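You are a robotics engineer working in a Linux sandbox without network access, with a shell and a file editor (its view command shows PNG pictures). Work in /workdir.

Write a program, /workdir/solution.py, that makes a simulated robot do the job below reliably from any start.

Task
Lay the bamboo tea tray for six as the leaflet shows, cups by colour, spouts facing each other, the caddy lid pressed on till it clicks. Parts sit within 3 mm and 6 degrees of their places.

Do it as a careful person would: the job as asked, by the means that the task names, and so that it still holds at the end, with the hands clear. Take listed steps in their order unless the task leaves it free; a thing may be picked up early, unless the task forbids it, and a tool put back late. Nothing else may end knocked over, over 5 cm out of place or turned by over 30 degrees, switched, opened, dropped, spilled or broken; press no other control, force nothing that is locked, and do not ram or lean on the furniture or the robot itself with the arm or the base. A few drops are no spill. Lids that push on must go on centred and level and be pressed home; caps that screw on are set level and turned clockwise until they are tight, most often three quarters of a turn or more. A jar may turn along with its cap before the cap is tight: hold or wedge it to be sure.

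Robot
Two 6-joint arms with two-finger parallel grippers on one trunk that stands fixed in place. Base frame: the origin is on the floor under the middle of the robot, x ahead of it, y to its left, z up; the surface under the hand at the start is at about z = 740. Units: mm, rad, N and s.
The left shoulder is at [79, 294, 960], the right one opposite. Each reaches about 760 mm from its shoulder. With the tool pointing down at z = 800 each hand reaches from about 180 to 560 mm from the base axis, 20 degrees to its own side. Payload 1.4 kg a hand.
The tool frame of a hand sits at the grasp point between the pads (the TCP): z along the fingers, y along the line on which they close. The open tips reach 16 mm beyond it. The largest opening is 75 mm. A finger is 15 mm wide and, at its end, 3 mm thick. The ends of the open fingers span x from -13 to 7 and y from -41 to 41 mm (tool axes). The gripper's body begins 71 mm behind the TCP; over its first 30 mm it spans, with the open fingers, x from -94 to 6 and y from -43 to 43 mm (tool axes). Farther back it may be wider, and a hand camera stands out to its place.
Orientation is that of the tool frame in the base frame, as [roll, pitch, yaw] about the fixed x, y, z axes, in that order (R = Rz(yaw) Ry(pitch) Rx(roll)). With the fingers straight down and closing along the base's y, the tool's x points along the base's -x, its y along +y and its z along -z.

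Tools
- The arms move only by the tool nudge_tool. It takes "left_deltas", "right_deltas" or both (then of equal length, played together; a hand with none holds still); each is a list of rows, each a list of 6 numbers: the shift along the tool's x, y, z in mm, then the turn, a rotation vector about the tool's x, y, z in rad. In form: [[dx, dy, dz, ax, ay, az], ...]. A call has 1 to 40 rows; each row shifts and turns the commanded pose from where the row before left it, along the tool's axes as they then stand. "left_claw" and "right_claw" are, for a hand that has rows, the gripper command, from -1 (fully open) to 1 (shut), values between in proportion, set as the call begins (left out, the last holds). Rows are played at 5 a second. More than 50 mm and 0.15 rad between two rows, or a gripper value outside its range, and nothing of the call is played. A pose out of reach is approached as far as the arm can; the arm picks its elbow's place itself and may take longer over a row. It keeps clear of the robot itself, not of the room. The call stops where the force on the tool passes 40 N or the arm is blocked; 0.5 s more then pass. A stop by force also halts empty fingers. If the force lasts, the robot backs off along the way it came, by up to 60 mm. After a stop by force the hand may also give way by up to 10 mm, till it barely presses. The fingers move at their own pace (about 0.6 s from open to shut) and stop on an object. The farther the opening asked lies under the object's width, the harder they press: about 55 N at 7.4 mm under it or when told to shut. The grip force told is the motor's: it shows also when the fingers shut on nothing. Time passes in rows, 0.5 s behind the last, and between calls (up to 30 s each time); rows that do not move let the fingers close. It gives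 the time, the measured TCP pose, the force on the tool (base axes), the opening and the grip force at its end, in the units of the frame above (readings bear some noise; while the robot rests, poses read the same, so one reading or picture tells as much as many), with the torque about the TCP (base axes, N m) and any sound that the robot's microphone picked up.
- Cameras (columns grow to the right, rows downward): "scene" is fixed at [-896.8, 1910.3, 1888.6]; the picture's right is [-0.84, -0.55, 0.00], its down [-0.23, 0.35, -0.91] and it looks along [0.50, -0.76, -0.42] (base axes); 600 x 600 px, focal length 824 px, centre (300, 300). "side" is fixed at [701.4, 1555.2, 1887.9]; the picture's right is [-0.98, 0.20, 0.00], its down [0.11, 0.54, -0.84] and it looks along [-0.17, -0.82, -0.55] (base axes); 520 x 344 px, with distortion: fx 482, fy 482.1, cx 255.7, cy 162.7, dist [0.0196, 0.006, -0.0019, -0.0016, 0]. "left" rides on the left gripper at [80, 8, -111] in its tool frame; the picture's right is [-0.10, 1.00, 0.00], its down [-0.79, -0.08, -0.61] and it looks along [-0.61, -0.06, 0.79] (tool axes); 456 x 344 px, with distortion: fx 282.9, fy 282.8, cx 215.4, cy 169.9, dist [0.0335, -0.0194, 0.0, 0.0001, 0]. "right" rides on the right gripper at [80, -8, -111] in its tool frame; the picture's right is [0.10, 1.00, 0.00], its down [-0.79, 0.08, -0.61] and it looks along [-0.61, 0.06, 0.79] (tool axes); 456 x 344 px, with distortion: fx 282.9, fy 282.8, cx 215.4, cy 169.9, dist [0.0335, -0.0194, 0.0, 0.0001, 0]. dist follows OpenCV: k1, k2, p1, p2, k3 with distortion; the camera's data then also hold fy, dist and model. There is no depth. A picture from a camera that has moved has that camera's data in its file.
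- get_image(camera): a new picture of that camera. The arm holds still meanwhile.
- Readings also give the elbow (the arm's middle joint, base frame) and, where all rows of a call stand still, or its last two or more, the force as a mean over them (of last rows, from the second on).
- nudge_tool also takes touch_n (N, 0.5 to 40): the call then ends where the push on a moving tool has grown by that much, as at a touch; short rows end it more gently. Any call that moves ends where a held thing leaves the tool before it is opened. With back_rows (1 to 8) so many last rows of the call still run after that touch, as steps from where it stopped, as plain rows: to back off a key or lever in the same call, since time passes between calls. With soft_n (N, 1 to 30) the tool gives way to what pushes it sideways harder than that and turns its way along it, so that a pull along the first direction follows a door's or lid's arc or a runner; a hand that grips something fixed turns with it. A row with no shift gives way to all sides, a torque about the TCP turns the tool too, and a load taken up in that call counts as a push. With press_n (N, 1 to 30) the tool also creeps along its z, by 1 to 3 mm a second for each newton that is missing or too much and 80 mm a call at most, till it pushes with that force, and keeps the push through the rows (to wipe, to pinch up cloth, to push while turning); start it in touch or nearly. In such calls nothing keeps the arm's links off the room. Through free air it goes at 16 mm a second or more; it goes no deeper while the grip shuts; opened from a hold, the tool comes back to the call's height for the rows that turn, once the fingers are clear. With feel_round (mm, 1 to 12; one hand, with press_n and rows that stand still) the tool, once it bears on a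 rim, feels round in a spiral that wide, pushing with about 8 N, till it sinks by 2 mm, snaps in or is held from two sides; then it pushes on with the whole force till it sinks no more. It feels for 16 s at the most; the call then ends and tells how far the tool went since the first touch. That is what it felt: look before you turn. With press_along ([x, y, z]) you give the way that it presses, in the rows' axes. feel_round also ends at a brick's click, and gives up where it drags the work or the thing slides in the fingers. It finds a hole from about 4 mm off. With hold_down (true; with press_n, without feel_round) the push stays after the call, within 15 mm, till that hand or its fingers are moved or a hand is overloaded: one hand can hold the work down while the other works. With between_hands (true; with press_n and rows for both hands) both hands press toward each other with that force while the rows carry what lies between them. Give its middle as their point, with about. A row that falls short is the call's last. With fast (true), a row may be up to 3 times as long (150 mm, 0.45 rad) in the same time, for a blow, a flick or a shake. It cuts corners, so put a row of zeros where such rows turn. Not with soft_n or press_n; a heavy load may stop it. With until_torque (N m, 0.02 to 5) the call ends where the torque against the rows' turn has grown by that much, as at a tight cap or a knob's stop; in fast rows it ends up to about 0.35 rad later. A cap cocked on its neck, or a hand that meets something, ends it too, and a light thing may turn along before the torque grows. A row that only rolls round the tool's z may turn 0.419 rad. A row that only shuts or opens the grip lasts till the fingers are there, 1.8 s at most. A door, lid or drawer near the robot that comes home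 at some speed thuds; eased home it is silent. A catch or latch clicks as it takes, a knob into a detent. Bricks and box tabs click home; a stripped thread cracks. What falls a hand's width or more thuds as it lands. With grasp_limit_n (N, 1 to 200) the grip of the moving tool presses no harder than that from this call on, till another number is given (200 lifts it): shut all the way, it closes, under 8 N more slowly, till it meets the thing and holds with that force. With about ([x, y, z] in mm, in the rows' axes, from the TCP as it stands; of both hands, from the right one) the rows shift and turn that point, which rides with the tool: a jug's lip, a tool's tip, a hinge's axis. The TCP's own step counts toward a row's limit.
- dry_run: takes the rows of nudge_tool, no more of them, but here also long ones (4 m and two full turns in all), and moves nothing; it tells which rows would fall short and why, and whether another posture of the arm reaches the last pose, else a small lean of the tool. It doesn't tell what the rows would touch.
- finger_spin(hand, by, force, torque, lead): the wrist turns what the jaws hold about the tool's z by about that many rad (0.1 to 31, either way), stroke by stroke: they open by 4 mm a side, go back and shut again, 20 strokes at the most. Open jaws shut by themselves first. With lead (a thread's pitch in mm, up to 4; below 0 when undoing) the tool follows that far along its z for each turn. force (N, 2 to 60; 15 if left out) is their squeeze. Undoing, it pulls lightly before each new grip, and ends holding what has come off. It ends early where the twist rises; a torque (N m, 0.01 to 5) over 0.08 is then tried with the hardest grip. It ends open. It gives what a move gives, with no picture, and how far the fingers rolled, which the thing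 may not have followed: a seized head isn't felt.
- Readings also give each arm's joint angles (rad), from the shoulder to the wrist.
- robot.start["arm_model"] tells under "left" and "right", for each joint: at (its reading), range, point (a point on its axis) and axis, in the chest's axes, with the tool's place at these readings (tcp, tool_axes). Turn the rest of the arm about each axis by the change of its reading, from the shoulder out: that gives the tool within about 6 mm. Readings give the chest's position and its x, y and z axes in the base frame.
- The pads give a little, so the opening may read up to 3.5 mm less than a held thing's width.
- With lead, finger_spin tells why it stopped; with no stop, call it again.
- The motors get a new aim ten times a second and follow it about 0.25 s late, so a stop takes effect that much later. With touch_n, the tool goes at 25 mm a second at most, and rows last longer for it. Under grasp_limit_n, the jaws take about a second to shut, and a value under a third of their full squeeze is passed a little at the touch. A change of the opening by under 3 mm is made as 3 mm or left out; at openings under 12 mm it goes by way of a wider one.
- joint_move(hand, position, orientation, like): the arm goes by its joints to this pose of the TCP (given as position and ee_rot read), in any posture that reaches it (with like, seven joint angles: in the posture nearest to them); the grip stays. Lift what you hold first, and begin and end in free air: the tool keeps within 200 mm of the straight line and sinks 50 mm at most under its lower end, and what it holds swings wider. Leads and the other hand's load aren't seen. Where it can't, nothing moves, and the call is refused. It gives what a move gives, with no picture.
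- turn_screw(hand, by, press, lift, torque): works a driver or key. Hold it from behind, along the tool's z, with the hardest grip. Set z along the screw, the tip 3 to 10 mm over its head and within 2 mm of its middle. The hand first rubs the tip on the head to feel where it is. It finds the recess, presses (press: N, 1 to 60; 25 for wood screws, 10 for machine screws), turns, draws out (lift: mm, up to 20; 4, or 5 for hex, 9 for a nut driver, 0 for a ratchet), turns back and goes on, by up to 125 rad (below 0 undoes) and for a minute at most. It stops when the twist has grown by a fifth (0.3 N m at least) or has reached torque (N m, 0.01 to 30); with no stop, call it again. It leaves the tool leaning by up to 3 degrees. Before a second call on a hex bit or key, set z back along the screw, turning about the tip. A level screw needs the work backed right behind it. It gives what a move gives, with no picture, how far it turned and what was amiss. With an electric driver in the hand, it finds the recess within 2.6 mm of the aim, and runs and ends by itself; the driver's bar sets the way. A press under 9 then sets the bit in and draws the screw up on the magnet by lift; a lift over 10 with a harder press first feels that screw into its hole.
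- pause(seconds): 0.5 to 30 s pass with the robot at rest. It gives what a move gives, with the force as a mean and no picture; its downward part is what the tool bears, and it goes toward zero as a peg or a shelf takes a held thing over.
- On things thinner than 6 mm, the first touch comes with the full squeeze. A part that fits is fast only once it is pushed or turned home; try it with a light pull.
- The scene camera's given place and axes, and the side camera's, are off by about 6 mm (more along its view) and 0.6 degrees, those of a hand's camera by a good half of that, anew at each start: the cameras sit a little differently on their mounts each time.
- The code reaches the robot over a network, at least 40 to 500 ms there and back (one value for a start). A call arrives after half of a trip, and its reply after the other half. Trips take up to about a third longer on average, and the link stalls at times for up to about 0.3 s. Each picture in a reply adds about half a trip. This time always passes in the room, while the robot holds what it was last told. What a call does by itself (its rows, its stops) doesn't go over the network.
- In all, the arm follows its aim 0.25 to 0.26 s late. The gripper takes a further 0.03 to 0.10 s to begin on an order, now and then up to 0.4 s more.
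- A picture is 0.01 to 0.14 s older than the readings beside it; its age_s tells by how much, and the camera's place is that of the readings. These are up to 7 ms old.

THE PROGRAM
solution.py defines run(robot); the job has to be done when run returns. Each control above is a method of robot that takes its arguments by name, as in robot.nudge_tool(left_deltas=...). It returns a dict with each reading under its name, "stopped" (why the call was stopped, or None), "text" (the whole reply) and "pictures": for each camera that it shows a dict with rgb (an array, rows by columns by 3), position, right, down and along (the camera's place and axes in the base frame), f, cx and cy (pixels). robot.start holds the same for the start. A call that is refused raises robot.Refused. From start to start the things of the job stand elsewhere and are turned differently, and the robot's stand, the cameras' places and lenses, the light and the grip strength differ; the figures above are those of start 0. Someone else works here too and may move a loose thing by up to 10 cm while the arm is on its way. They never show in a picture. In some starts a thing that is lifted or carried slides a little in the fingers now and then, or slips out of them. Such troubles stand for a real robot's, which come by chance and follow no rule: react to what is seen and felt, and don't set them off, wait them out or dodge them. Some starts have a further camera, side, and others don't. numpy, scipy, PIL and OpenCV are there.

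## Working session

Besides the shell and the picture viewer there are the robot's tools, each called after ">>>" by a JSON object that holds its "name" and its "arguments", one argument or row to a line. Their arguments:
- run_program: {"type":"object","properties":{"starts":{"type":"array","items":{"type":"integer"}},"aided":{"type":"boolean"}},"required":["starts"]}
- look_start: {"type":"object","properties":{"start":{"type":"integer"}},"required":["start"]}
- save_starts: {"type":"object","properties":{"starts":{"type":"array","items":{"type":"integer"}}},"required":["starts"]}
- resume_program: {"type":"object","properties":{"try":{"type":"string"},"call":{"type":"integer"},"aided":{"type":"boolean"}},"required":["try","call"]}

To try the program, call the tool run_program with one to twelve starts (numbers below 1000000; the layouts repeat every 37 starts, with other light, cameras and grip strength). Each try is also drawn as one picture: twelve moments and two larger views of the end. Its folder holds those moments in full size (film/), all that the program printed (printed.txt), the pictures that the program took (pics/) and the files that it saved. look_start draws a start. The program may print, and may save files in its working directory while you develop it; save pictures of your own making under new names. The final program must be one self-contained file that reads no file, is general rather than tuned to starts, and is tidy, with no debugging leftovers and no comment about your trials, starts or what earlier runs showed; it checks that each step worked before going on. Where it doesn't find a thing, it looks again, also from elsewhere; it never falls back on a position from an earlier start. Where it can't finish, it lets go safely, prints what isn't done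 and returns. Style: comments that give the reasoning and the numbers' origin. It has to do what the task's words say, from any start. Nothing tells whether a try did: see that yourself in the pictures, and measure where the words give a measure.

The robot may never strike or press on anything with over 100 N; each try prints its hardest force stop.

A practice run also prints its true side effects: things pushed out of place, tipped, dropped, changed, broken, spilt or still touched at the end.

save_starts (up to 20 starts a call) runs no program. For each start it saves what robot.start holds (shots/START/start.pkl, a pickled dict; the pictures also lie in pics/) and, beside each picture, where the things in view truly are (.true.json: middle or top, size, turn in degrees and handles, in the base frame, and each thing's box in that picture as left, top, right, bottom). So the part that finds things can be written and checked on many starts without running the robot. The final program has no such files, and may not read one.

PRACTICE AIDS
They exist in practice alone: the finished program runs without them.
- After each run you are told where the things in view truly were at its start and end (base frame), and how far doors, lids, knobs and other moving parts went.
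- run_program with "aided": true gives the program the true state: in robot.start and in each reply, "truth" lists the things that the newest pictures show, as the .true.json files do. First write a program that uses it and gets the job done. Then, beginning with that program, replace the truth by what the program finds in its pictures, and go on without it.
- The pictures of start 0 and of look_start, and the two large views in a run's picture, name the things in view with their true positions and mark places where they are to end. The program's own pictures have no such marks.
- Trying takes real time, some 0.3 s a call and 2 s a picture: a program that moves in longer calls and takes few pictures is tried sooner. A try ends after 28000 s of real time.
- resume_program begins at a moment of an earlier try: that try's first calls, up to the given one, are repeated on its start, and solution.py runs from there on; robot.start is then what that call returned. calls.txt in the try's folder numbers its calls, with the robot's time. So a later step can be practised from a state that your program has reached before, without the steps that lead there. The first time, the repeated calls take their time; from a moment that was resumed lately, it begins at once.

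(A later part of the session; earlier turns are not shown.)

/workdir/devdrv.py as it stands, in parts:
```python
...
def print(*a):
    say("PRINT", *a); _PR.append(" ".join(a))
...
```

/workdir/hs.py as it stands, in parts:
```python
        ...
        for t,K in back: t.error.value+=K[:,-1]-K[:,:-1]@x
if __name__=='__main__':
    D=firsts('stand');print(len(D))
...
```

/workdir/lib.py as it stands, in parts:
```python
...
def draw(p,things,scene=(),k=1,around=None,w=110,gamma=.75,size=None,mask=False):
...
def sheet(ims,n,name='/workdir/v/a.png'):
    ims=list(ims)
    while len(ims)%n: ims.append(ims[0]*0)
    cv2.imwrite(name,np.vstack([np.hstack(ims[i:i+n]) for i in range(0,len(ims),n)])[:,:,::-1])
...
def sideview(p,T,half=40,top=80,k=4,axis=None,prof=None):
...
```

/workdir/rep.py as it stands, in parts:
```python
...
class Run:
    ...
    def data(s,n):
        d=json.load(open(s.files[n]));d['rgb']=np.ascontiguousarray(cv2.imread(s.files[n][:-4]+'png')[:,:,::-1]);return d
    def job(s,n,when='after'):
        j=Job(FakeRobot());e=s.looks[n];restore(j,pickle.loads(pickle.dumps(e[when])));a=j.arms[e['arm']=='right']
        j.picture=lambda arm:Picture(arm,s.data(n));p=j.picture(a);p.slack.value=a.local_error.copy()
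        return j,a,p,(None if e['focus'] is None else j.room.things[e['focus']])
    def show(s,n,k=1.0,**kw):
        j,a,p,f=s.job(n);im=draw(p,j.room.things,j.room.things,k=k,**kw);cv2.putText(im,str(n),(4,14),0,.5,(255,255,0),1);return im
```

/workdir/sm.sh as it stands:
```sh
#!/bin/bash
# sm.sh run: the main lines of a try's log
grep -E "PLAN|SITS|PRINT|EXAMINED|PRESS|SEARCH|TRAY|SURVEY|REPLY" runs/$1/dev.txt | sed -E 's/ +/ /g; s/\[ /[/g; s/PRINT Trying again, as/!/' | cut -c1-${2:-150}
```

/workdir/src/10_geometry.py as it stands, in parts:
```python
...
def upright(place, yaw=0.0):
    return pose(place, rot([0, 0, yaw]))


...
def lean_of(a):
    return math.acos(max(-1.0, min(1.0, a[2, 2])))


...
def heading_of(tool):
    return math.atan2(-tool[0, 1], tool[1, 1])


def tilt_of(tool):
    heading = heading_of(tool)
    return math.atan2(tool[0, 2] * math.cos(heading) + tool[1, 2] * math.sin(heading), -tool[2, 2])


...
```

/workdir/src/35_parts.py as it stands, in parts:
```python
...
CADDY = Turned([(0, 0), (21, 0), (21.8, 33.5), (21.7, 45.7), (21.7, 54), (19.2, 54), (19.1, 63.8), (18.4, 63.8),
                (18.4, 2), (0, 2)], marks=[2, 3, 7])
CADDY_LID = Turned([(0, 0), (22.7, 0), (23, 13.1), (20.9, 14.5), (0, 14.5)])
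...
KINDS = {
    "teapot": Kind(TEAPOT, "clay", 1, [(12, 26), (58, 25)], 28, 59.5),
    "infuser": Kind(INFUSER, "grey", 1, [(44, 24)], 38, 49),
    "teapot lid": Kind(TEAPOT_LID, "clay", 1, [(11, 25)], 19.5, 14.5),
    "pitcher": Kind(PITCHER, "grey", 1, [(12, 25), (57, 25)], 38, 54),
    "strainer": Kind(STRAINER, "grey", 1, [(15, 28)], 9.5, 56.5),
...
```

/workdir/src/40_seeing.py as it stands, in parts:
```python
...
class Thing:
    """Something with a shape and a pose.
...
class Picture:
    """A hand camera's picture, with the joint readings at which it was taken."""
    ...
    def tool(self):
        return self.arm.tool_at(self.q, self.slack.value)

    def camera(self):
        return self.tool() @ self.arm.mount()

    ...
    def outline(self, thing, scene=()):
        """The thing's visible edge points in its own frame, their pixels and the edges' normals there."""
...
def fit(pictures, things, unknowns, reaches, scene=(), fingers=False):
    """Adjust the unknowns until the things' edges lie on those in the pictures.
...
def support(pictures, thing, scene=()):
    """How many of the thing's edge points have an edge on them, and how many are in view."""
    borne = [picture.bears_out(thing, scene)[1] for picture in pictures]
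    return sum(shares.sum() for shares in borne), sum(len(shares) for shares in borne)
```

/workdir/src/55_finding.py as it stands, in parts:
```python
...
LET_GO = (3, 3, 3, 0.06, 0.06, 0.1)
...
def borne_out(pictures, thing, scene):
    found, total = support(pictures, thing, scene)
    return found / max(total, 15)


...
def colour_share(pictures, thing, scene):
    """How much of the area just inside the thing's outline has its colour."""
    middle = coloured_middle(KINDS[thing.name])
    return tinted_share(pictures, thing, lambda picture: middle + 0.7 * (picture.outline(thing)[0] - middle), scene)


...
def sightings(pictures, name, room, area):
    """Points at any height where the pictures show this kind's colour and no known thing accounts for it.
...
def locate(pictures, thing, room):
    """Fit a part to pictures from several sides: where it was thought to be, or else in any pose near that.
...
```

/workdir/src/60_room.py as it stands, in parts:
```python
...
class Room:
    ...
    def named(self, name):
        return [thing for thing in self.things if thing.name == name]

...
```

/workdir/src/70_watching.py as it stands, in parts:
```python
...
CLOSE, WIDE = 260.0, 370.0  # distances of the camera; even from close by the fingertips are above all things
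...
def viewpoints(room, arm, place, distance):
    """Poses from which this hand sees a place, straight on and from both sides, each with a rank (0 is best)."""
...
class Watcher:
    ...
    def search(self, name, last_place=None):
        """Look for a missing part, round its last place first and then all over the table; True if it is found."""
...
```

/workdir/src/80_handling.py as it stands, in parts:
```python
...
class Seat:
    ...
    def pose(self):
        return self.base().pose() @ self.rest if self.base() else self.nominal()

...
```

```bash
cd /workdir && sed -n '/^ 421.5/,/^ 488.9/p' runs/019_start0/dev.txt | sed -E 's/ +/ /g; s/\[ /[/g' | cut -c1-170 | tail -42; echo; sed -n '/^ 126.8/,/^ 262.1/p' runs/019_start0/dev.txt | grep -v "move" | sed -E 's/ +/ /g; s/\[ /[/g; s/look tool.*sup//' | cut -c1-130
```

```text
 441.8 #283 line up [0. 0. -0.] q [31.3 65.8 138.1 75.6 28.2 -65.5]
 443.7 #284 move 2 err [1.2 -1.4 4.9] turn 10
 443.7 #285 look tool[0.6 0.3 0.8] held[-0. -0.1 0. ][0.2 -0.1 -0.1] sup 50/57 | over seat(rad,tan,z)[1.8 -1.3 20.7] lean 0.8 tray 101/156 
 446.7 #286 move 8 err [-1.2 0.9 -3.2] turn 2
 446.7 #287 look tool[-0.6 0.1 0.1] held[0.5 0.1 -0.6][-0. 0.5 0. ] sup 54/57 | over seat(rad,tan,z)[-2.3 0.6 1.9] lean 0.3 tray 121/179 
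 449.9 #288 move 9 err [-0.9 -0.5 -1.5] turn 4
 449.9 #289 look tool[0.1 -0. -0.3] held[0. 0. -0.1][0. 0.1 -0. ] sup 53/57 | over seat(rad,tan,z)[-0.9 -0.7 2.8] lean 0.4 tray 120/177 
 453.0 #290 move 9 err [-0.8 1.1 -1.7] turn 2
 453.0 #291 look tool[-0. -0. 0.5] held[-0.1 0. 0.1][-0.1 -0.1 0. ] sup 54/57 | over seat(rad,tan,z)[-0.6 1.4 3.1] lean 0.3 tray 117/172 
 456.3 #292 move 9 err [0. -0.6 -0.3] turn 6
 456.3 #293 look tool[-0.2 -0.2 -0.2] held[0. -0. -0.][0. -0. -0.] sup 53/57 | over seat(rad,tan,z)[-0.1 -0.8 4.1] lean 0.3 tray 117/175 
 458.0 #294 move 2 err [0.8 -0.7 0.4] turn 6
 459.1 #295 move 2 err [-0.8 -0.7 0.1] turn 5
 460.2 #296 move 2 err [-0.4 -0.9 0.6] turn 5
 461.4 #297 move 2 err [-0.3 -0.8 2.4] turn 5
 462.4 #298 move 1 err [-0.3 -0.9 3.9] turn 5
 462.4 #298 lower 2.2
 462.4 #299 look tool[0.1 0.2 0.1] held[-0. -0. -0.][-0. 0.1 0. ] sup 52/57 | over seat(rad,tan,z)[-0.6 -0.9 -7.9] lean 0.3 tray 130/186 
 464.2 #300 REPLY None ['heard: snap']
 464.2 #300 grip 58 -> 57.5 force [0.4 -0.1 0.7]
 466.3 #301 move 7 err [-0.3 -0.8 -1. ] turn 6
 466.3 #302 look tool[0.2 -0.3 -0.6] focus[-0.2 -0. 0.4] sup 66/75 tray 111/161 
 466.3 #302 SITS caddy lid True [-0.4 -0.1 0.1] nominal 0.7 lean 0.1 hops 4 dips 1
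 468.8 #303 move 4 err [0.1 -1.2 0.7] turn 8
 468.8 #304 look tool[0.3 0.3 -0.2] focus[0.3 0.1 -0.1] sup 61/73 tray 102/154 
 472.0 #305 move 9 err [0.7 0.6 1.6] turn 13
 473.2 #306 move 2 err [0. 0.7 0.3] turn 10
 474.3 #307 move 2 err [0.5 0.5 0.8] turn 12
 475.4 #308 move 2 err [0.6 0.4 2.5] turn 12
 476.3 #309 move 1 err [0.7 0.4 4.1] turn 13
 476.3 #309 lower 1.6
 477.4 #310 push 4 [-2.3 -1. 3.5]
 478.6 #311 push 8 [-1.2 -0.4 6.4]
 479.8 #312 push 12 [-1.2 0.2 11.3]
 480.9 #313 push 16 [0.3 0. 14.4]
 482.0 #314 push 20 [0.9 1.2 21.6]
 483.1 #315 push 24 [-0.6 0.8 23.2]
 484.3 #316 push 28 [-1.1 -0.2 26.2]
 485.4 #317 push 32 [0.7 0.7 28.5]
 486.8 #318 REPLY stopped in row 2 (right hand): the arm was blocked (hand on something outside); the commanded pose is now the measured one []
 486.8 #318 push 36 [-0.1 1.6 4.6]
 488.9 #319 move 7 err [-4.3 -0. -12. ] turn 30

 126.8 #70  144/185 tray 240/294 
 126.8 #70 SITS teapot True [-0.3 -0.2 0.1] nominal 0.3 lean 0.5 yaw 0.3 hops 3 dips 1
 126.8 #70 PLAN infuser [308. 415.7 740. ] left cost 0.6 tilt 0.20 
 133.3 #72  108/138 tray 0/0 
 138.9 #75 lower 0.1
 140.5 #76 grip 0 -> 47.3 force [-0.7 0.1 1.2]
 147.8 #79  111/146 | over seat(rad,tan,z)[-1. 0.9 32.5] lean 0.6 tray 119/154 
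 147.8 #79 line up [0. -0. -0.] q [-49.9 88.9 82.7 121.8 -10.5 60.9]
 149.8 #81  113/146 | over seat(rad,tan,z)[-0.4 1.3 14.4] lean 0.7 tray 131/169 
 152.6 #83  113/146 | over seat(rad,tan,z)[-0.1 1.1 4.1] lean 0.7 tray 131/170 
 155.5 #85  114/146 | over seat(rad,tan,z)[0.4 1.5 6.3] lean 0.7 tray 127/166 
 158.5 #87  113/146 | over seat(rad,tan,z)[1.1 0.2 3.6] lean 0.8 tray 129/168 
 161.4 #89  114/146 | over seat(rad,tan,z)[-0.5 -0.3 5.7] lean 0.7 tray 132/172 
 173.6 #99 lower 8.5
 173.6 #100  92/103 | over seat(rad,tan,z)[-0.4 -0.9 -34.9] lean 0.9 tray 171/212 
 176.0 #101 line up [0.4 0.5 0. ] q [-50.5 87.2 96.3 109.3 -10.4 60.6]
 178.3 #103  113/146 | over seat(rad,tan,z)[-1.1 1. 2.3] lean 0.7 tray 134/173 
 181.2 #105  114/146 | over seat(rad,tan,z)[-0. -0.1 5.5] lean 0.7 tray 130/169 
 190.3 #112 lower 16.1
 193.0 #114 lower 7.9
 193.0 #115  91/103 | over seat(rad,tan,z)[-0.1 -0.5 -35.2] lean 1.0 tray 166/207 
 195.4 #116 line up [-0.2 1.6 0. ] q [-50.5 87.9 96.9 107.9 -10.2 60.3]
 197.7 #118  115/146 | over seat(rad,tan,z)[-1.5 1.3 1.3] lean 0.9 tray 133/173 
 212.2 #130 lower 8.0
 212.2 #131  90/102 | over seat(rad,tan,z)[0.2 -0.4 -35.3] lean 0.8 tray 167/207 
 214.6 #132 line up [-0.6 1.7 0. ] q [-50.4 86.6 97.8 108. -10.4 60.3]
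 216.9 #134  113/146 | over seat(rad,tan,z)[-1.6 0.1 4.2] lean 0.7 tray 133/172 
 219.8 #136  116/146 | over seat(rad,tan,z)[-0.3 0.7 6.4] lean 0.7 tray 129/169 
 222.7 #138  115/146 | over seat(rad,tan,z)[-2.1 0.3 3.4] lean 0.5 tray 133/172 
 225.6 #140  115/146 | over seat(rad,tan,z)[-1.3 2. 5.1] lean 0.5 tray 133/169 
 238.2 #150 lower 7.9
 238.2 #151  90/102 | over seat(rad,tan,z)[-0.3 0.1 -35.3] lean 0.7 tray 169/208 
 240.7 #152 line up [-0.7 2. 0. ] q [-50. 87.9 94.4 110.7 -10.7 60.3]
 243.0 #154  114/146 | over seat(rad,tan,z)[-1.1 -0.2 2.6] lean 0.6 tray 133/172 
 245.9 #156  114/146 | over seat(rad,tan,z)[-1.3 1.5 3. ] lean 0.6 tray 131/169 
 258.3 #166 lower 7.5
 258.3 #167  89/102 | over seat(rad,tan,z)[-1.2 0.6 -35.6] lean 0.8 tray 170/211 
 259.9 #168 grip 59 -> 59.3 force [1.3 -1.2 0.1]
```

```bash
cd /workdir && for s in 1 2 3; do echo == $s; grep -B7 -A3 "heard" runs/019_start$s/dev.txt | sed -E 's/ +/ /g; s/\[ /[/g' | cut -c1-140 | grep -E "push|heard|lower|grip"; done; grep -l "heard" runs/01[2-7]*/dev.txt | while read f; do echo $f $(grep -A1 heard $f | grep -E "push|grip" | sed -E 's/ +/ /g' | cut -c1-50); done; ./sm.sh 019_start1 | tail -32 | uniq -f2 | cut -c1-120
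```

```text
== 1
 358.9 #261 lower 1.8
 359.9 #262 push 4 [1.2 1.8 5. ]
 360.9 #263 REPLY None ['heard: snap']
 360.9 #263 push 8 [2.3 0.2 8.8]
 361.9 #264 push 12 [1.3 0.7 11.8]
 362.9 #265 push 6.0 [0.2 0.1 5.7]
== 2
 606.7 #322 lower 2.1
 608.0 #323 push 4 [1.7 0.1 5.1]
 609.3 #324 REPLY None ['heard: snap']
 609.3 #324 push 8 [-1.3 0.1 5.9]
 610.7 #325 push 12 [-1.8 0. 9.8]
 612.0 #326 push 6.0 [-0.7 -0.1 7. ]
== 3
 683.5 #417 lower 2.7
 684.6 #418 push 4 [-0.1 0. 4.9]
 685.8 #419 push 8 [-1.7 -1.5 7.6]
 686.9 #420 REPLY None ['heard: snap']
 686.9 #420 push 12 [-0.6 -0.1 10.6]
 688.1 #421 push 16 [-1. -0.1 15.1]
 689.3 #422 push 8.0 [0.6 2.1 10. ]
runs/012_start1/dev.txt
runs/014_start0/dev.txt
runs/015_start0/dev.txt 408.8 #226 push 16 [-0.9 0.1 14.1]
runs/015_start1/dev.txt 416.4 #284 push 16 [-0.6 -0.2 14.1]
runs/015_start2/dev.txt 1372.5 #486 push 16 [ 2.3 0.3 14.4]
runs/015_start3/dev.txt 453.9 #243 push 12 [1.4 0.5 9.1]
runs/015_start4/dev.txt 432.2 #240 push 12 [1. 1.1 9.1]
runs/015_start5/dev.txt 328.0 #180 push 12 [-0.5 -0.3 10.8]
runs/015_start6/dev.txt 361.0 #198 push 12 [-1.7 -0.7 9.9]
runs/015_start7/dev.txt 341.6 #194 push 12 [ 0.8 0.2 11.6]
 983.6 #660 ! the left arm was stopped.
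1211.2 #791 PRINT Not done: green cup, white cup.
```

```bash
cd /workdir && cat > c1.py <<'EOF'
from rep import *
for s in range(4):
    r=Run(f'019_start{s}');txt=open(r.dir+'/dev.txt').read().split('\n')
    n0=[int(l.split()[1][1:]) for l in txt if 'SITS caddy lid' in l][0]
    out=[]
    for n in [n for n in sorted(r.looks) if n>=n0]:
        j,a,p,f=r.job(n);S=j.room.things
        lid=j.room.named('caddy lid');cad=j.room.named('caddy')
        if not lid or not cad: continue
        lid,cad=lid[0],cad[0]
        if np.linalg.norm(p.camera()[:3,3]-lid.pose()[:3,3])>260 or len(p.outline(lid,S)[0])<50 or len(p.outline(cad,S)[0])<40: continue
        # lid on the caddy's axis, only z free
        best=[]
        c0=cad.pose();c0=upright(c0[:3,3])
        for dz in np.arange(52,58.1,.5):
            tr=Thing('x',CADDY,c0,(3,3,.1,.003,.003,.01));l=Thing('l',CADDY_LID,pose([0,0,dz]),(.3,.3,.01,.001,.001,.01),tray=tr)
            sc=[t for t in S if t not in(lid,cad)]+[tr,l]
            fit([p],[tr,l],[tr.error,l.error],(4,3,2,2),sc)
            best.append((support([p],l,sc)[0]+support([p],tr,sc)[0],dz))
        out.append((n,max(best)[1]))
        if len(out)>9: break
    print(s,n0,out)
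EOF
python3 c1.py; grep -n "arm was stopped" runs/019_start1/dev.txt | head -2; grep -B12 -m1 "arm was stopped" runs/019_start1/dev.txt | sed -E 's/ +/ /g; s/\[ /[/g' | cut -c1-170; grep -A3 -B3 -E "^(65[5-9]|660) " runs/019_start1/calls.txt | cut -c1-200 | head -20
```

```text
0 302 [(302, np.float64(55.5)), (304, np.float64(55.0)), (327, np.float64(55.0)), (349, np.float64(55.0)), (372, np.float64(55.5)), (409, np.float64(56.0)), (430, np.float64(55.0)), (748, np.float64(54.5)), (770, np.float64(55.0)), (795, np.float64(54.5))]
1 255 [(255, np.float64(55.5)), (257, np.float64(55.0)), (282, np.float64(54.0))]
2 316 [(316, np.float64(55.5)), (318, np.float64(55.0)), (341, np.float64(54.0)), (355, np.float64(54.0)), (365, np.float64(53.5)), (375, np.float64(54.0)), (582, np.float64(54.0))]
3 410 [(412, np.float64(55.5)), (437, np.float64(54.5)), (439, np.float64(54.0)), (441, np.float64(54.0)), (443, np.float64(54.0)), (445, np.float64(54.0)), (447, np.float64(54.0)), (449, np.float64(54.0)), (457, np.float64(54.0))]
750: 964.8 #648 PRINT Trying again, as the left arm was stopped.
754: 969.4 #651 PRINT Trying again, as the left arm was stopped.
 947.2 #640 move 7 err [0.3 0.3 -0.1] turn 3
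 947.2 #641 look tool[0.6 -0.5 -0.6] focus[-0.1 0.4 0.1] sup 62/71 tray 123/154 
 947.2 #641 SITS blue cup True [0.4 0. 1.1] nominal 1.3 lean 0.1 hops 2 dips 1
 947.2 #641 PLAN green cup [192.3 -344. 739.8] right cost 1.2 tilt -0.15 
 953.0 #642 move 15 err [0.3 0.3 1.7] turn 4
 955.4 #643 move 8 err [-1.7 1.5 -0.2] turn 6
 955.4 #644 look tool[0. 0. 0.] focus[0. 0. 0.] sup 14/62 tray 0/0 ['green cup']
 955.4 #644 PRINT Trying again, as the green cup is not where it was.
 958.0 #645 move 8 err [-0.7 -0. -1.4] turn 1
 962.5 #646 move 19 err [-1.5 1.2 -2.9] turn 8
 962.5 #647 look tool[-0. -0.9 1.1] tray 27/29 
 964.8 #648 move 13 err [0. 0. 0.] turn 0
 964.8 #648 PRINT Trying again, as the left arm was stopped.
652 971.8 s nudge_tool
653 971.9 s get_image
654 974.1 s nudge_tool
655 976.6 s nudge_tool
656 976.7 s get_image
657 978.8 s nudge_tool
658 981.3 s nudge_tool
659 981.4 s get_image
660 983.6 s nudge_tool
661 986.1 s nudge_tool
662 986.1 s get_image
663 988.4 s nudge_tool
```

```bash
cd /workdir && cat > c2.py <<'EOF'
from rep import *
ims=[]
for s,ns in ((0,(299,302,304,327,430)),(2,(313,316,318,341,355))):
    r=Run(f'019_start{s}')
    for n in ns:
        j,a,p,f=r.job(n);cad=j.room.named('caddy')[0]
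        im=sideview(p,upright(cad.pose()[:3,3]+[0,0,25]),half=32,top=50,k=4.5);cv2.putText(im,f'{s} #{n}',(4,14),0,.5,(255,255,0),1);ims.append(im)
sheet(ims,5)
EOF
rm -f v/a.png; python3 c2.py; grep -E "^(29[4-9]|30[0-1]) " runs/019_start0/calls.txt; ls runs/019_start0 | head -20
```

```text
294 458.0 s nudge_tool
295 459.1 s nudge_tool
296 460.2 s nudge_tool
297 461.4 s nudge_tool
298 462.4 s nudge_tool
299 462.6 s get_image
300 464.2 s nudge_tool
301 466.3 s nudge_tool
calls.txt
dev.txt
film
film.png
log.pkl
pics
printed.txt
solution.py
```

View /workdir/v/a.png

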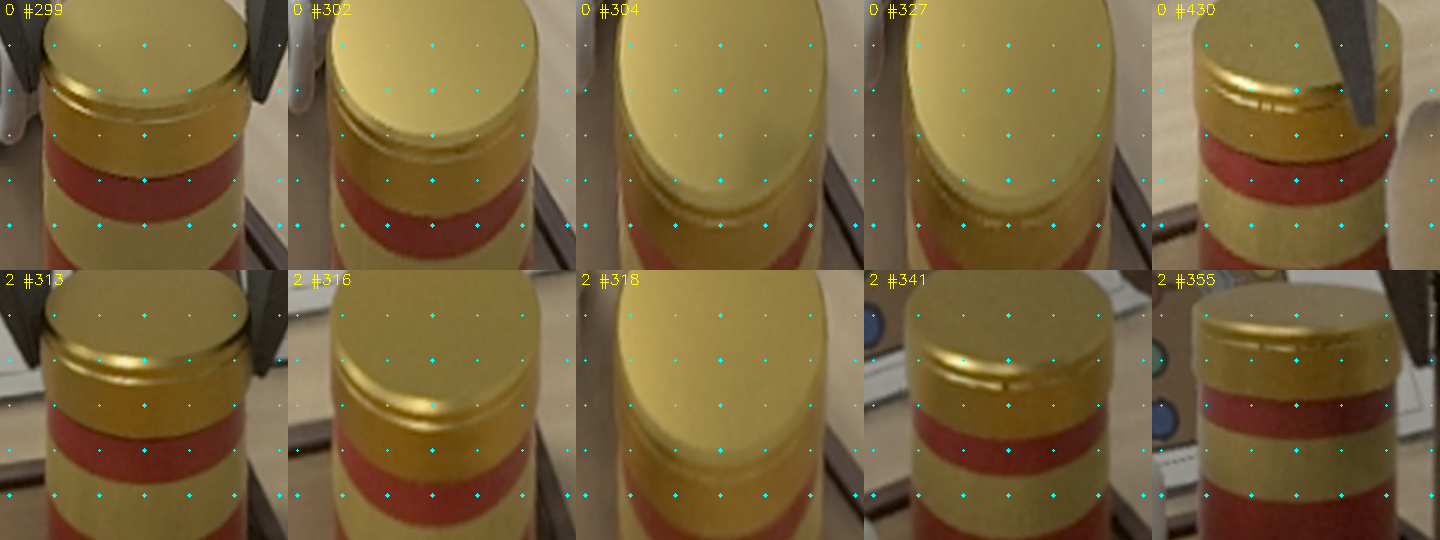

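```bash
cd /workdir && cat > c3.py <<'EOF'
from rep import *
r=Run('019_start1')
ims=[r.show(n) for n in (644,647,650)]
j,a,p,f=r.job(644);print(p.camera()[:3,3],heading_of(p.tool()),tilt_of(p.tool()),j.room.near,j.room.right)
pl=f.pose()[:3,3]+[0,0,25]
for arm in j.arms: print(arm.name,[(k,t[:3,3],round(heading_of(t),2)) for k,t in viewpoints(j.room,arm,pl,CLOSE)])
sheet(ims,3)
EOF
rm -f v/a.png; python3 c3.py; ./sm.sh 019_start2 | sed -n '3,40p' | cut -c1-125; grep -E "^(647|648|649) " runs/019_start1/calls.txt
```

```text
[ 138.51 -375.7   940.49] 0.39131153244159805 -0.1481290883099606 186.0 -514.0
left [(3, array([ 146.68, -161.16,  918.58]), -1.37), (4, array([ -57.93, -193.65,  926.72]), -0.57), (3, array([ 291.7 , -183.89,  918.58]), -2.17)]
right [(5, array([ 190.11, -336.28,  893.79]), 0.48), (5, array([ 200.13, -342.04,  893.79]), -1.12)]
 143.8 #70 SITS teapot True [0.1 -0.4 -0.1] nominal 0.4 lean 0.4 yaw 0.0 hops 4 dips 1
 143.8 #70 PLAN infuser [289.9 402.1 740.1] left cost 1.1 tilt 0.40 
 194.0 #99 SITS infuser True [1.3 0.6 0.9] nominal 0.7 lean 0.4 hops 1 dips 1
 194.0 #99 PLAN teapot lid [584.5 200.4 740.1] left cost 0.7 tilt 0.40 
 235.1 #124 SITS teapot lid False [-0.2 1.4 1.3] nominal 1.0 lean 2.7 hops 3 dips 1
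 246.2 #130 EXAMINED teapot lid True [533.8 68.2 813.8] -> [533.6 68.4 813.8] lean 3
 258.2 #136 EXAMINED infuser False [532.1 68.9 775.5] -> [532.6 67.9 778.2] lean 1
 258.2 #136 SEARCH infuser [532.1 68.9 775.5]
 273.4 #144 EXAMINED infuser True [632. 154. 740.] -> [661.2 136.7 789.2] lean 139
 273.4 #144 SEARCHED True {}
 273.4 #144 PLAN teapot lid [533.5 68.1 814. ] left cost 101.7 tilt 0.40 via [440. 380. 740.] lean 0.00 
 314.2 #163 PLAN infuser [661.4 136.5 789.4] left cost 11.3 tilt 0.62 RIGHTING
 319.2 #165 ! the infuser has been moved.
 319.2 #165 PLAN infuser [664.9 135.9 784.4] left cost inf tilt -0.80 RIGHTING
 319.2 #165 PLAN pitcher [385.9 -407.4 740. ] right cost 2.0 tilt 0.40 
 329.6 #168 ! the pitcher is not where it was.
 343.3 #174 EXAMINED pitcher False [385.9 -407.4 740. ] -> [385.9 -407.4 740. ] lean 0
 343.3 #174 SEARCH pitcher [385.9 -407.4 740. ]
 359.1 #180 EXAMINED pitcher True [431. -404. 780.5] -> [444.6 -407.7 740. ] lean 0
 359.1 #180 SEARCHED True {}
 359.1 #180 PLAN pitcher [444.6 -407.7 740. ] right cost 2.1 tilt 0.40 
 416.8 #210 SITS pitcher True [0.4 -0.3 0.4] nominal 0.5 lean 0.5 yaw 1.5 hops 4 dips 1
 416.8 #210 PLAN strainer [308.6 -373.6 739.9] right cost 1.1 tilt 0.30 
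 468.8 #239 SITS strainer True [0.2 -0.2 -0.6] nominal 0.5 lean 0.5 hops 2 dips 1
 468.8 #239 PLAN caddy [570.2 -217.5 740.2] right cost 0.7 tilt 0.30 
 537.5 #281 SITS caddy True [0.1 -1. 0.8] nominal 1.0 lean 0.6 hops 10 dips 1
 537.5 #281 PLAN caddy lid [662.8 -303.8 740. ] right cost 1.9 tilt 0.50 
 594.9 #316 SITS caddy lid True [-0.1 -0.2 -0.2] nominal 1.5 lean 0.5 hops 5 dips 2
 609.3 #324 REPLY None ['heard: snap']
 615.6 #328 PRESS True
 615.6 #328 PLAN brush [534.4 314.4 745. ] left cost 2.4 tilt 0.70 
 826.3 #452 ! the brush does not go into its seat.
 826.3 #452 PLAN brush [498.1 -135.6 827.9] held left cost 2.6 tilt -0.30 via [395.7 28.9 762. ] lean 0.00 
 852.0 #464 PLAN brush [398.5 25.4 762. ] right cost 0.4 tilt 0.20 
 938.1 #513 SITS brush True [-0. 0. 0.1] nominal 0.0 lean 0.3 hops 8 dips 2
 938.1 #513 PLAN stand [490.2 202.6 740.5] left cost 0.3 tilt 0.10 
 992.9 #540 SITS stand True [0.6 -0.1 0.1] nominal 0.6 lean 0.0 hops 2 dips 1
 992.9 #540 PLAN stand [387.4 188.6 740.4] left cost 0.4 tilt 0.20 
647 962.6 s get_image
648 964.8 s nudge_tool
649 967.3 s nudge_tool
```

View /workdir/v/a.png

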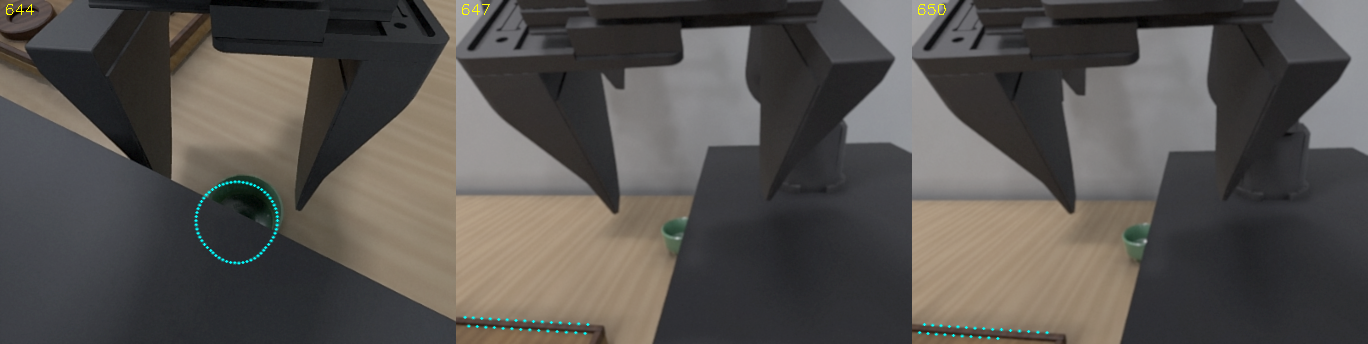

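```bash
cd /workdir && cat > c4.py <<'EOF'
# hop statistics from logs
import re,glob,sys,numpy as np
np.set_printoptions(precision=2,suppress=True,linewidth=190)
V=lambda s:np.array([float(x) for x in s.split()])
seqs=[];steps=[]
for f in sorted(glob.glob(f'/workdir/runs/{sys.argv[1]}_start*/dev.txt')):
    L=open(f).read().split('\n')
    for i,l in enumerate(L):
        if 'line up' in l and 'look' in L[i-1] and 'move' in L[i-2]:
            ev=[]
            for m in [L[i-2]]+L[i+1:i+60]:
                if 'lower' in m or 'PRINT' in m: break
                g=re.search(r'move (\d+) err \[(.*?)\]',m)
                if g: ev.append([int(g[1]),V(g[2]),None])
                g=re.search(r'over seat\(rad,tan,z\)\[(.*?)\]',m)
                if g and ev: ev[-1][2]=V(g[1])
            hops=[e for e in ev[1:] if e[0]>=8 and e[2] is not None]
            gl=[e for e in ev[1:] if e[0]<8 and e[2] is not None]
            if len(gl)==1 and hops and ev[1] is gl[0]:
                seqs.append((ev[0][1],gl[0][1],[h[1] for h in hops],gl[0][0]))
                after=[e for e in ev[ev.index(hops[-1]) if False else [id(x) for x in ev].index(id(hops[-1]))+1:]]
                if len(after)>=2: steps.append((hops[-1][1],after[0][1],after[1][1]))
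R=np.array([s[0] for s in seqs]);G=np.array([s[1] for s in seqs]);H=np.array([s[2][0] for s in seqs])
print(len(seqs),'route',R.mean(0),R.std(0),'\nglide',G.mean(0),G.std(0),'\nhop1',H.mean(0),H.std(0))
for k in (1,2,3):
    h=np.array([s[2][k] for s in seqs if len(s[2])>k]);p=np.array([s[2][k-1] for s in seqs if len(s[2])>k]);print('hop',k+1,len(h),h.mean(0),h.std(0),'corr prev',[round(np.corrcoef(h[:,c],p[:,c])[0,1],2) for c in range(3)])
gain=lambda E:(1-1.5/np.maximum(np.linalg.norm(E,axis=1),3))[:,None]*E
for c in range(3):
    A=np.c_[np.ones(len(R)),gain(R)[:,c],gain(G)[:,c]];x=np.linalg.lstsq(A,H[:,c],rcond=None)[0];print(c,'hop1 ~ 1, learnt route, learnt glide',x,'res',(H[:,c]-A@x).std().round(2))
S=np.array(steps);print('steps: d1',(S[:,1]-S[:,0]).mean(0),(S[:,1]-S[:,0]).std(0),'d2',(S[:,2]-S[:,0]).mean(0),(S[:,2]-S[:,0]).std(0),'abs',S[:,0].std(0),S[:,1].std(0),S[:,2].std(0))
EOF
python3 c4.py 019; sed -n '/^ 615.6 #328 PLAN/,/^ 826.3/p' runs/019_start2/dev.txt | grep -v "move" | sed -E 's/ +/ /g; s/\[ /[/g; s/look tool//; s/over seat.rad,tan,z.//' | cut -c1-140 | head -40
```

```text
70 route [-0.26 -0.17 -0.69] [1.54 1.81 1.53] 
glide [-0.2  -0.01 -0.24] [1.19 1.23 1.9 ] 
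hop1 [-0.43  0.66 -0.35] [0.98 0.94 1.52]
hop 2 63 [-0.19  0.67 -0.1 ] [0.97 0.86 1.37] corr prev [np.float64(-0.2), np.float64(0.61), np.float64(-0.16)]
hop 3 31 [-0.24  0.37 -0.17] [0.97 0.77 1.29] corr prev [np.float64(-0.34), np.float64(0.37), np.float64(0.05)]
hop 4 19 [0.37 0.07 0.51] [0.57 0.61 1.06] corr prev [np.float64(-0.01), np.float64(0.08), np.float64(-0.45)]
0 hop1 ~ 1, learnt route, learnt glide [-0.54 -0.32 -0.41] res 0.89
1 hop1 ~ 1, learnt route, learnt glide [ 0.64 -0.29 -0.03] res 0.87
2 hop1 ~ 1, learnt route, learnt glide [-0.32  0.3  -0.48] res 1.35
steps: d1 [-0.04 -0.34 -0.12] [0.92 0.42 1.31] d2 [ 0.04 -0.47  0.49] [0.9  0.45 1.41] abs [0.52 0.67 0.9 ] [0.86 0.52 1.03] [0.76 0.52 1.35]
 615.6 #328 PLAN brush [534.4 314.4 745. ] left cost 2.4 tilt 0.70 
 622.8 #331 [0.3 -0.6 -0.5] focus[-0.3 0.1 0.1] sup 63/79 tray 0/0 
 634.2 #337 lower 0.7
 635.7 #338 grip 0 -> 18.0 force [0.3 0.1 1.4]
 642.5 #341 [1. -0.9 2.1] held[-1.1 1.2 -0.4][-0.7 0.2 0.6] sup 54/73 | [2.1 5. 74.3] lean 1.0 tray 21/23 
 642.5 #341 line up [0. 0. 0.] q [-78.2 99.1 78.4 68.9 8.4 -14.1]
 645.4 #343 [-1.1 0.8 -0.2] held[-0. -0. -0.1][-0. 0.3 0. ] sup 57/73 | [-2.8 2.3 14.6] lean 0.7 tray 63/99 
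 648.8 #345 [0.5 0.3 -0.4] held[-0. 0. 0.][-0. -0. 0.] sup 55/73 | [-0.7 0.1 6.5] lean 0.6 tray 66/105 
 652.5 #347 [-0.1 -0.1 0.1] held[-0.4 -0.1 0.4][0.1 -0.3 -0. ] sup 56/73 | [1.9 0.2 4.2] lean 0.4 tray 66/106 
 656.1 #349 [0.3 -0.1 0. ] held[0.2 0. -0.2][-0. 0.2 0. ] sup 54/73 | [-0.7 0.2 4.7] lean 0.5 tray 67/107 
 659.7 #351 lower 23.1
 659.7 #352 [0. 0.2 0.1] held[0.9 0.1 -0.8][-0. 0.8 0. ] sup 55/73 | [-1.3 -0.6 0.1] lean 1.2 tray 70/119 
 662.2 #353 line up [0.2 -0.2 0. ] q [-79. 102.1 100.1 44.6 8.3 -15.7]
 663.6 #355 [-1. 1. -1.9] held[-1. -0. 0.8][0. -0.9 0. ] sup 56/73 | [0.8 -1. 15.3] lean 1.0 tray 67/104 
 667.1 #357 [0.7 -1.2 1.9] held[0.2 0. -0.1][-0. 0.1 0. ] sup 54/73 | [-1.2 -1.5 4.1] lean 0.6 tray 64/108 
 671.0 #359 [0. -0. 0.1] held[-0.1 -0. 0.1][0. 0. -0.] sup 52/73 | [-1.3 0.2 3.2] lean 0.5 tray 61/107 
 674.6 #361 [-0. 0.2 0.1] held[-0.1 0. 0.1][0. -0.2 0. ] sup 55/73 | [0. 1.1 2.7] lean 0.7 tray 60/106 
 678.2 #363 [0.2 -0. 0.1] held[-0.1 -0. 0.1][-0. -0.1 0. ] sup 55/73 | [1.6 0.5 6.4] lean 0.9 tray 64/104 
 681.9 #365 [-0.3 -0.3 -0.9] held[0. 0. -0.][-0. -0. 0.] sup 54/73 | [1.7 -1.4 5.9] lean 1.3 tray 64/105 
 685.8 #367 [0.1 0.3 0.5] held[0.3 0. -0.3][0. 0.3 -0. ] sup 53/73 | [-0.9 1.6 4.4] lean 0.5 tray 61/104 
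 689.6 #369 [-0.1 -0.1 0.1] held[0.1 0. -0.1][-0. 0.1 0. ] sup 54/73 | [2.2 0.9 7.3] lean 0.7 tray 61/101 
 693.3 #371 [0.1 0.2 -0.1] held[-0.2 -0. 0.2][0. -0.3 -0. ] sup 56/73 | [0.5 -1.6 3.9] lean 0.9 tray 64/107 
 697.0 #373 [-0.2 -0.4 -0.2] held[0. -0. -0.][0. -0. -0.] sup 50/62 | [-4.1 -1.3 -0.2] lean 0.2 tray 77/132 
 700.6 #375 [0.1 0. 0.2] held[-0.3 0. 0.2][-0. -0.3 0. ] sup 55/73 | [3.2 -0.2 8.1] lean 1.3 tray 63/102 
 704.3 #377 [0.1 0.2 -0.6] held[-0.1 -0. 0.1][0. 0.1 -0. ] sup 55/73 | [1.1 0.4 3.9] lean 0.8 tray 65/106 
 707.8 #379 lower 23.3
 707.8 #380 [0.1 -0. 0.6] held[0.3 0. -0.3][-0. 0.2 0. ] sup 54/73 | [3.7 0.1 0.8] lean 1.4 tray 58/108 
 710.1 #381 line up [0.2 -0.2 0. ] q [-78.9 100.7 104.6 39.3 7.8 -15.8]
 712.8 #383 [0.1 0.1 0.1] held[-0.3 0. 0.2][-0. -0.2 0. ] sup 54/73 | [1.1 1.4 5.8] lean 1.5 tray 63/104 
 716.4 #385 [0. -0.2 0.1] held[0.2 0. -0.2][-0. 0.2 0. ] sup 54/73 | [1.8 1.1 5.3] lean 1.2 tray 61/104 
 720.0 #387 [-0.3 -0.1 -0.6] held[0.3 -0. -0.2][0. 0.3 -0. ] sup 52/72 | [-1.5 -1.3 1.5] lean 0.6 tray 68/118 
 723.6 #389 [0.2 0.1 0.8] held[-0.1 0. 0. ][-0. -0.1 0. ] sup 53/72 | [0.2 -0.7 4.3] lean 0.7 tray 63/106 
 727.1 #391 lower 23.6
 727.1 #392 [-0.1 -0. -0.4] held[0.5 0. -0.5][-0. 0.6 0. ] sup 55/71 | [-0.8 -0.8 0. ] lean 0.3 tray 69/118 
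 729.4 #393 line up [0.2 -0.2 0. ] q [-79. 101.2 102.7 41. 8.1 -16.1]
 732.1 #395 [0.1 0.1 -0.1] held[-0.4 -0. 0.3][0. -0.4 -0. ] sup 54/72 | [1.7 0.4 3.2] lean 0.6 tray 61/106 
 735.7 #397 [-0.1 0.1 -0. ] held[-0.5 -0. 0.4][-0. -0.5 0. ] sup 54/72 | [2.2 1.3 4.6] lean 1.1 tray 62/104 
 739.2 #399 [-0.1 -0. 0.2] held[0.1 0. -0.1][-0. 0.2 0. ] sup 53/72 | [-0.1 1.1 6.4] lean 0.8 tray 65/104 
 742.8 #401 [-0.2 -0. -0.2] held[0.1 -0. -0.1][0. 0. -0.] sup 53/72 | [-0.8 -0.4 3.8] lean 0.8 tray 63/108 
 746.6 #403 [0.2 -0.1 0.2] held[-0.2 0. 0.2][-0.1 -0.1 0. ] sup 54/72 | [2.6 -0.7 6.1] lean 1.2 tray 63/104 
```

```bash
cd /workdir && cat > c5.py <<'EOF'
# hop statistics by posture
import re,glob,sys,numpy as np
np.set_printoptions(precision=2,suppress=True,linewidth=190)
V=lambda s:np.array([float(x) for x in s.split()])
rows=[]
for f in sorted(sum((glob.glob(f'/workdir/runs/{a}_start*/dev.txt') for a in sys.argv[1:]),[])):
    L=open(f).read().split('\n')
    for i,l in enumerate(L):
        if 'PLAN' in l: arm=' left ' in l
        if 'line up' in l:
            q=V(re.search(r' q \[(.*?)\]',l)[1])/100;k=0;prev=None
            for m in L[i+1:i+60]:
                if 'lower' in m or 'PRINT' in m: break
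                g=re.search(r'move (\d+) err \[(.*?)\]',m)
                if g and int(g[1])>=8:
                    e=V(g[2]);reach=20+264*np.sin(q[1])+252*np.sin(q[1]+q[2]-.24)+240*np.sin(q[1]+q[2]+q[3])
                    rows.append((arm,k,reach,np.pi-q[1:4].sum(),*e,*(prev if prev is not None else [np.nan]*3)));k+=1;prev=e
R=np.array(rows,float)
for arm in (1,0):
    for k in (0,1,2):
        s=R[(R[:,0]==arm)&((R[:,1]==k) if k<2 else R[:,1]>=2)];print('left' if arm else 'right',k,len(s),s[:,4:7].mean(0),s[:,4:7].std(0))
for lo,hi in((0,350),(350,430),(430,500),(500,570),(570,800)):
    s=R[(R[:,2]>=lo)&(R[:,2]<hi)&(R[:,1]>0)]
    if len(s)>3: print(lo,hi,len(s),'tilt %.2f'%s[:,3].mean(),s[:,4:7].mean(0),s[:,4:7].std(0),'slope on prev',[round(np.polyfit(s[:,7+c],s[:,4+c],1)[0],2) for c in range(3)])
EOF
python3 c5.py 019 | sed 's/np.float64//g'
cat > c6.py <<'EOF'
from rep import *
def replay(run,k,show=False):
    r=Run(run);E=[i for i,e in enumerate(r.L) if e['kind']=='examine'];i=E[k];e=r.L[i]
    ns=[]
    for x in r.L[i+1:i+4]:
        if x['kind']=='look' and 'after' in x: ns.append(x['after']['n'])
        else: break
    j,a,p,f=r.job(ns[-1]);P=[]
    for n in ns:
        d=r.looks[n]['after']['arms'][r.looks[n]['arm']=='right'];a.q,a.width=d['q'],d['width'];p=Picture(a,r.data(n));p.slack.value=d['local'].copy();P.append(p)
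    j.room.things=[t for t in j.room.things if not(t.name==e['name'] and np.allclose(t.pose(),e['pose'],atol=2.5))]
    return j,P,Thing(e['name'],KINDS[e['name']].shape,e['pose'],LET_GO),ns
if __name__=='__main__':
    ims=[]
    for k in (0,2,3):
        j,P,t,ns=replay('019_start2',k);x,y=t.pose()[:2,3]
        print(t.name,ns,[(round(float(s),2),p) for s,p in sightings(P,t.name,j.room,(x-130,x+130,y-130,y+130))[:3]])
        t0=time.time();ok=locate(P,t,j.room);print(ok,t.pose()[:3,3],lean_of(t.pose()),'sup',borne_out(P,t,j.room.things),'col',colour_share(P,t,j.room.things),time.time()-t0)
        ims+=[draw(p,[t],j.room.things+[t],around=t,w=150 if k else 90,size=300) for p in P]
    sheet(ims,3)
EOF
rm -f v/a.png; python3 c6.py
```

```text
left 0 59 [-0.43  0.57 -0.36] [1.05 1.   1.48]
left 1 54 [-0.02  0.61 -0.  ] [1.02 0.84 1.47]
left 2 61 [-0.04  0.14  0.11] [1.14 0.8  1.63]
right 0 48 [-0.07  0.43 -0.18] [1.01 0.81 1.43]
right 1 43 [-0.26  0.48 -0.28] [0.75 0.87 1.06]
right 2 54 [-0.04  0.15 -0.13] [0.8  0.7  1.16]
350 430 27 tilt 0.16 [-0.13  0.33 -0.23] [0.73 0.56 0.53] slope on prev [(0.04), (0.3), (-0.16)]
430 500 32 tilt 0.11 [-0.14  0.33 -0.13] [0.7  0.66 1.08] slope on prev [(-0.19), (0.34), (-0.24)]
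500 570 93 tilt 0.25 [-0.11  0.42 -0.08] [0.96 0.84 1.46] slope on prev [(-0.13), (0.31), (-0.17)]
570 800 59 tilt 0.62 [0.02 0.19 0.08] [1.16 0.97 1.63] slope on prev [(-0.11), (0.29), (-0.07)]
teapot lid [126, 128, 130] [(0.2, array([550.78,  22.22, 785.  ]))]
True [533.72  68.35 813.74] 0.04696247267125895 sup 0.7281729418413266 col 0.8856839 0.18036675453186035
infuser [140, 142, 144] [(0.62, array([661., 156., 748.])), (0.47, array([631., 138., 772.])), (0.44, array([664.,  48., 748.]))]
True [661.2  136.69 789.22] 2.427209953033007 sup 0.5514205240446524 col 0.5755023 7.5696330070495605
pitcher [170, 172, 174] [(0.62, array([ 441.94, -405.36,  800.  ])), (0.37, array([ 318.94, -480.36,  748.  ])), (0.34, array([ 270.94, -435.36,  800.  ]))]
False [ 385.94 -407.36  740.04] 0.0017351894619771426 sup 0.09354571408210559 col 0.04913608 5.552695035934448
```

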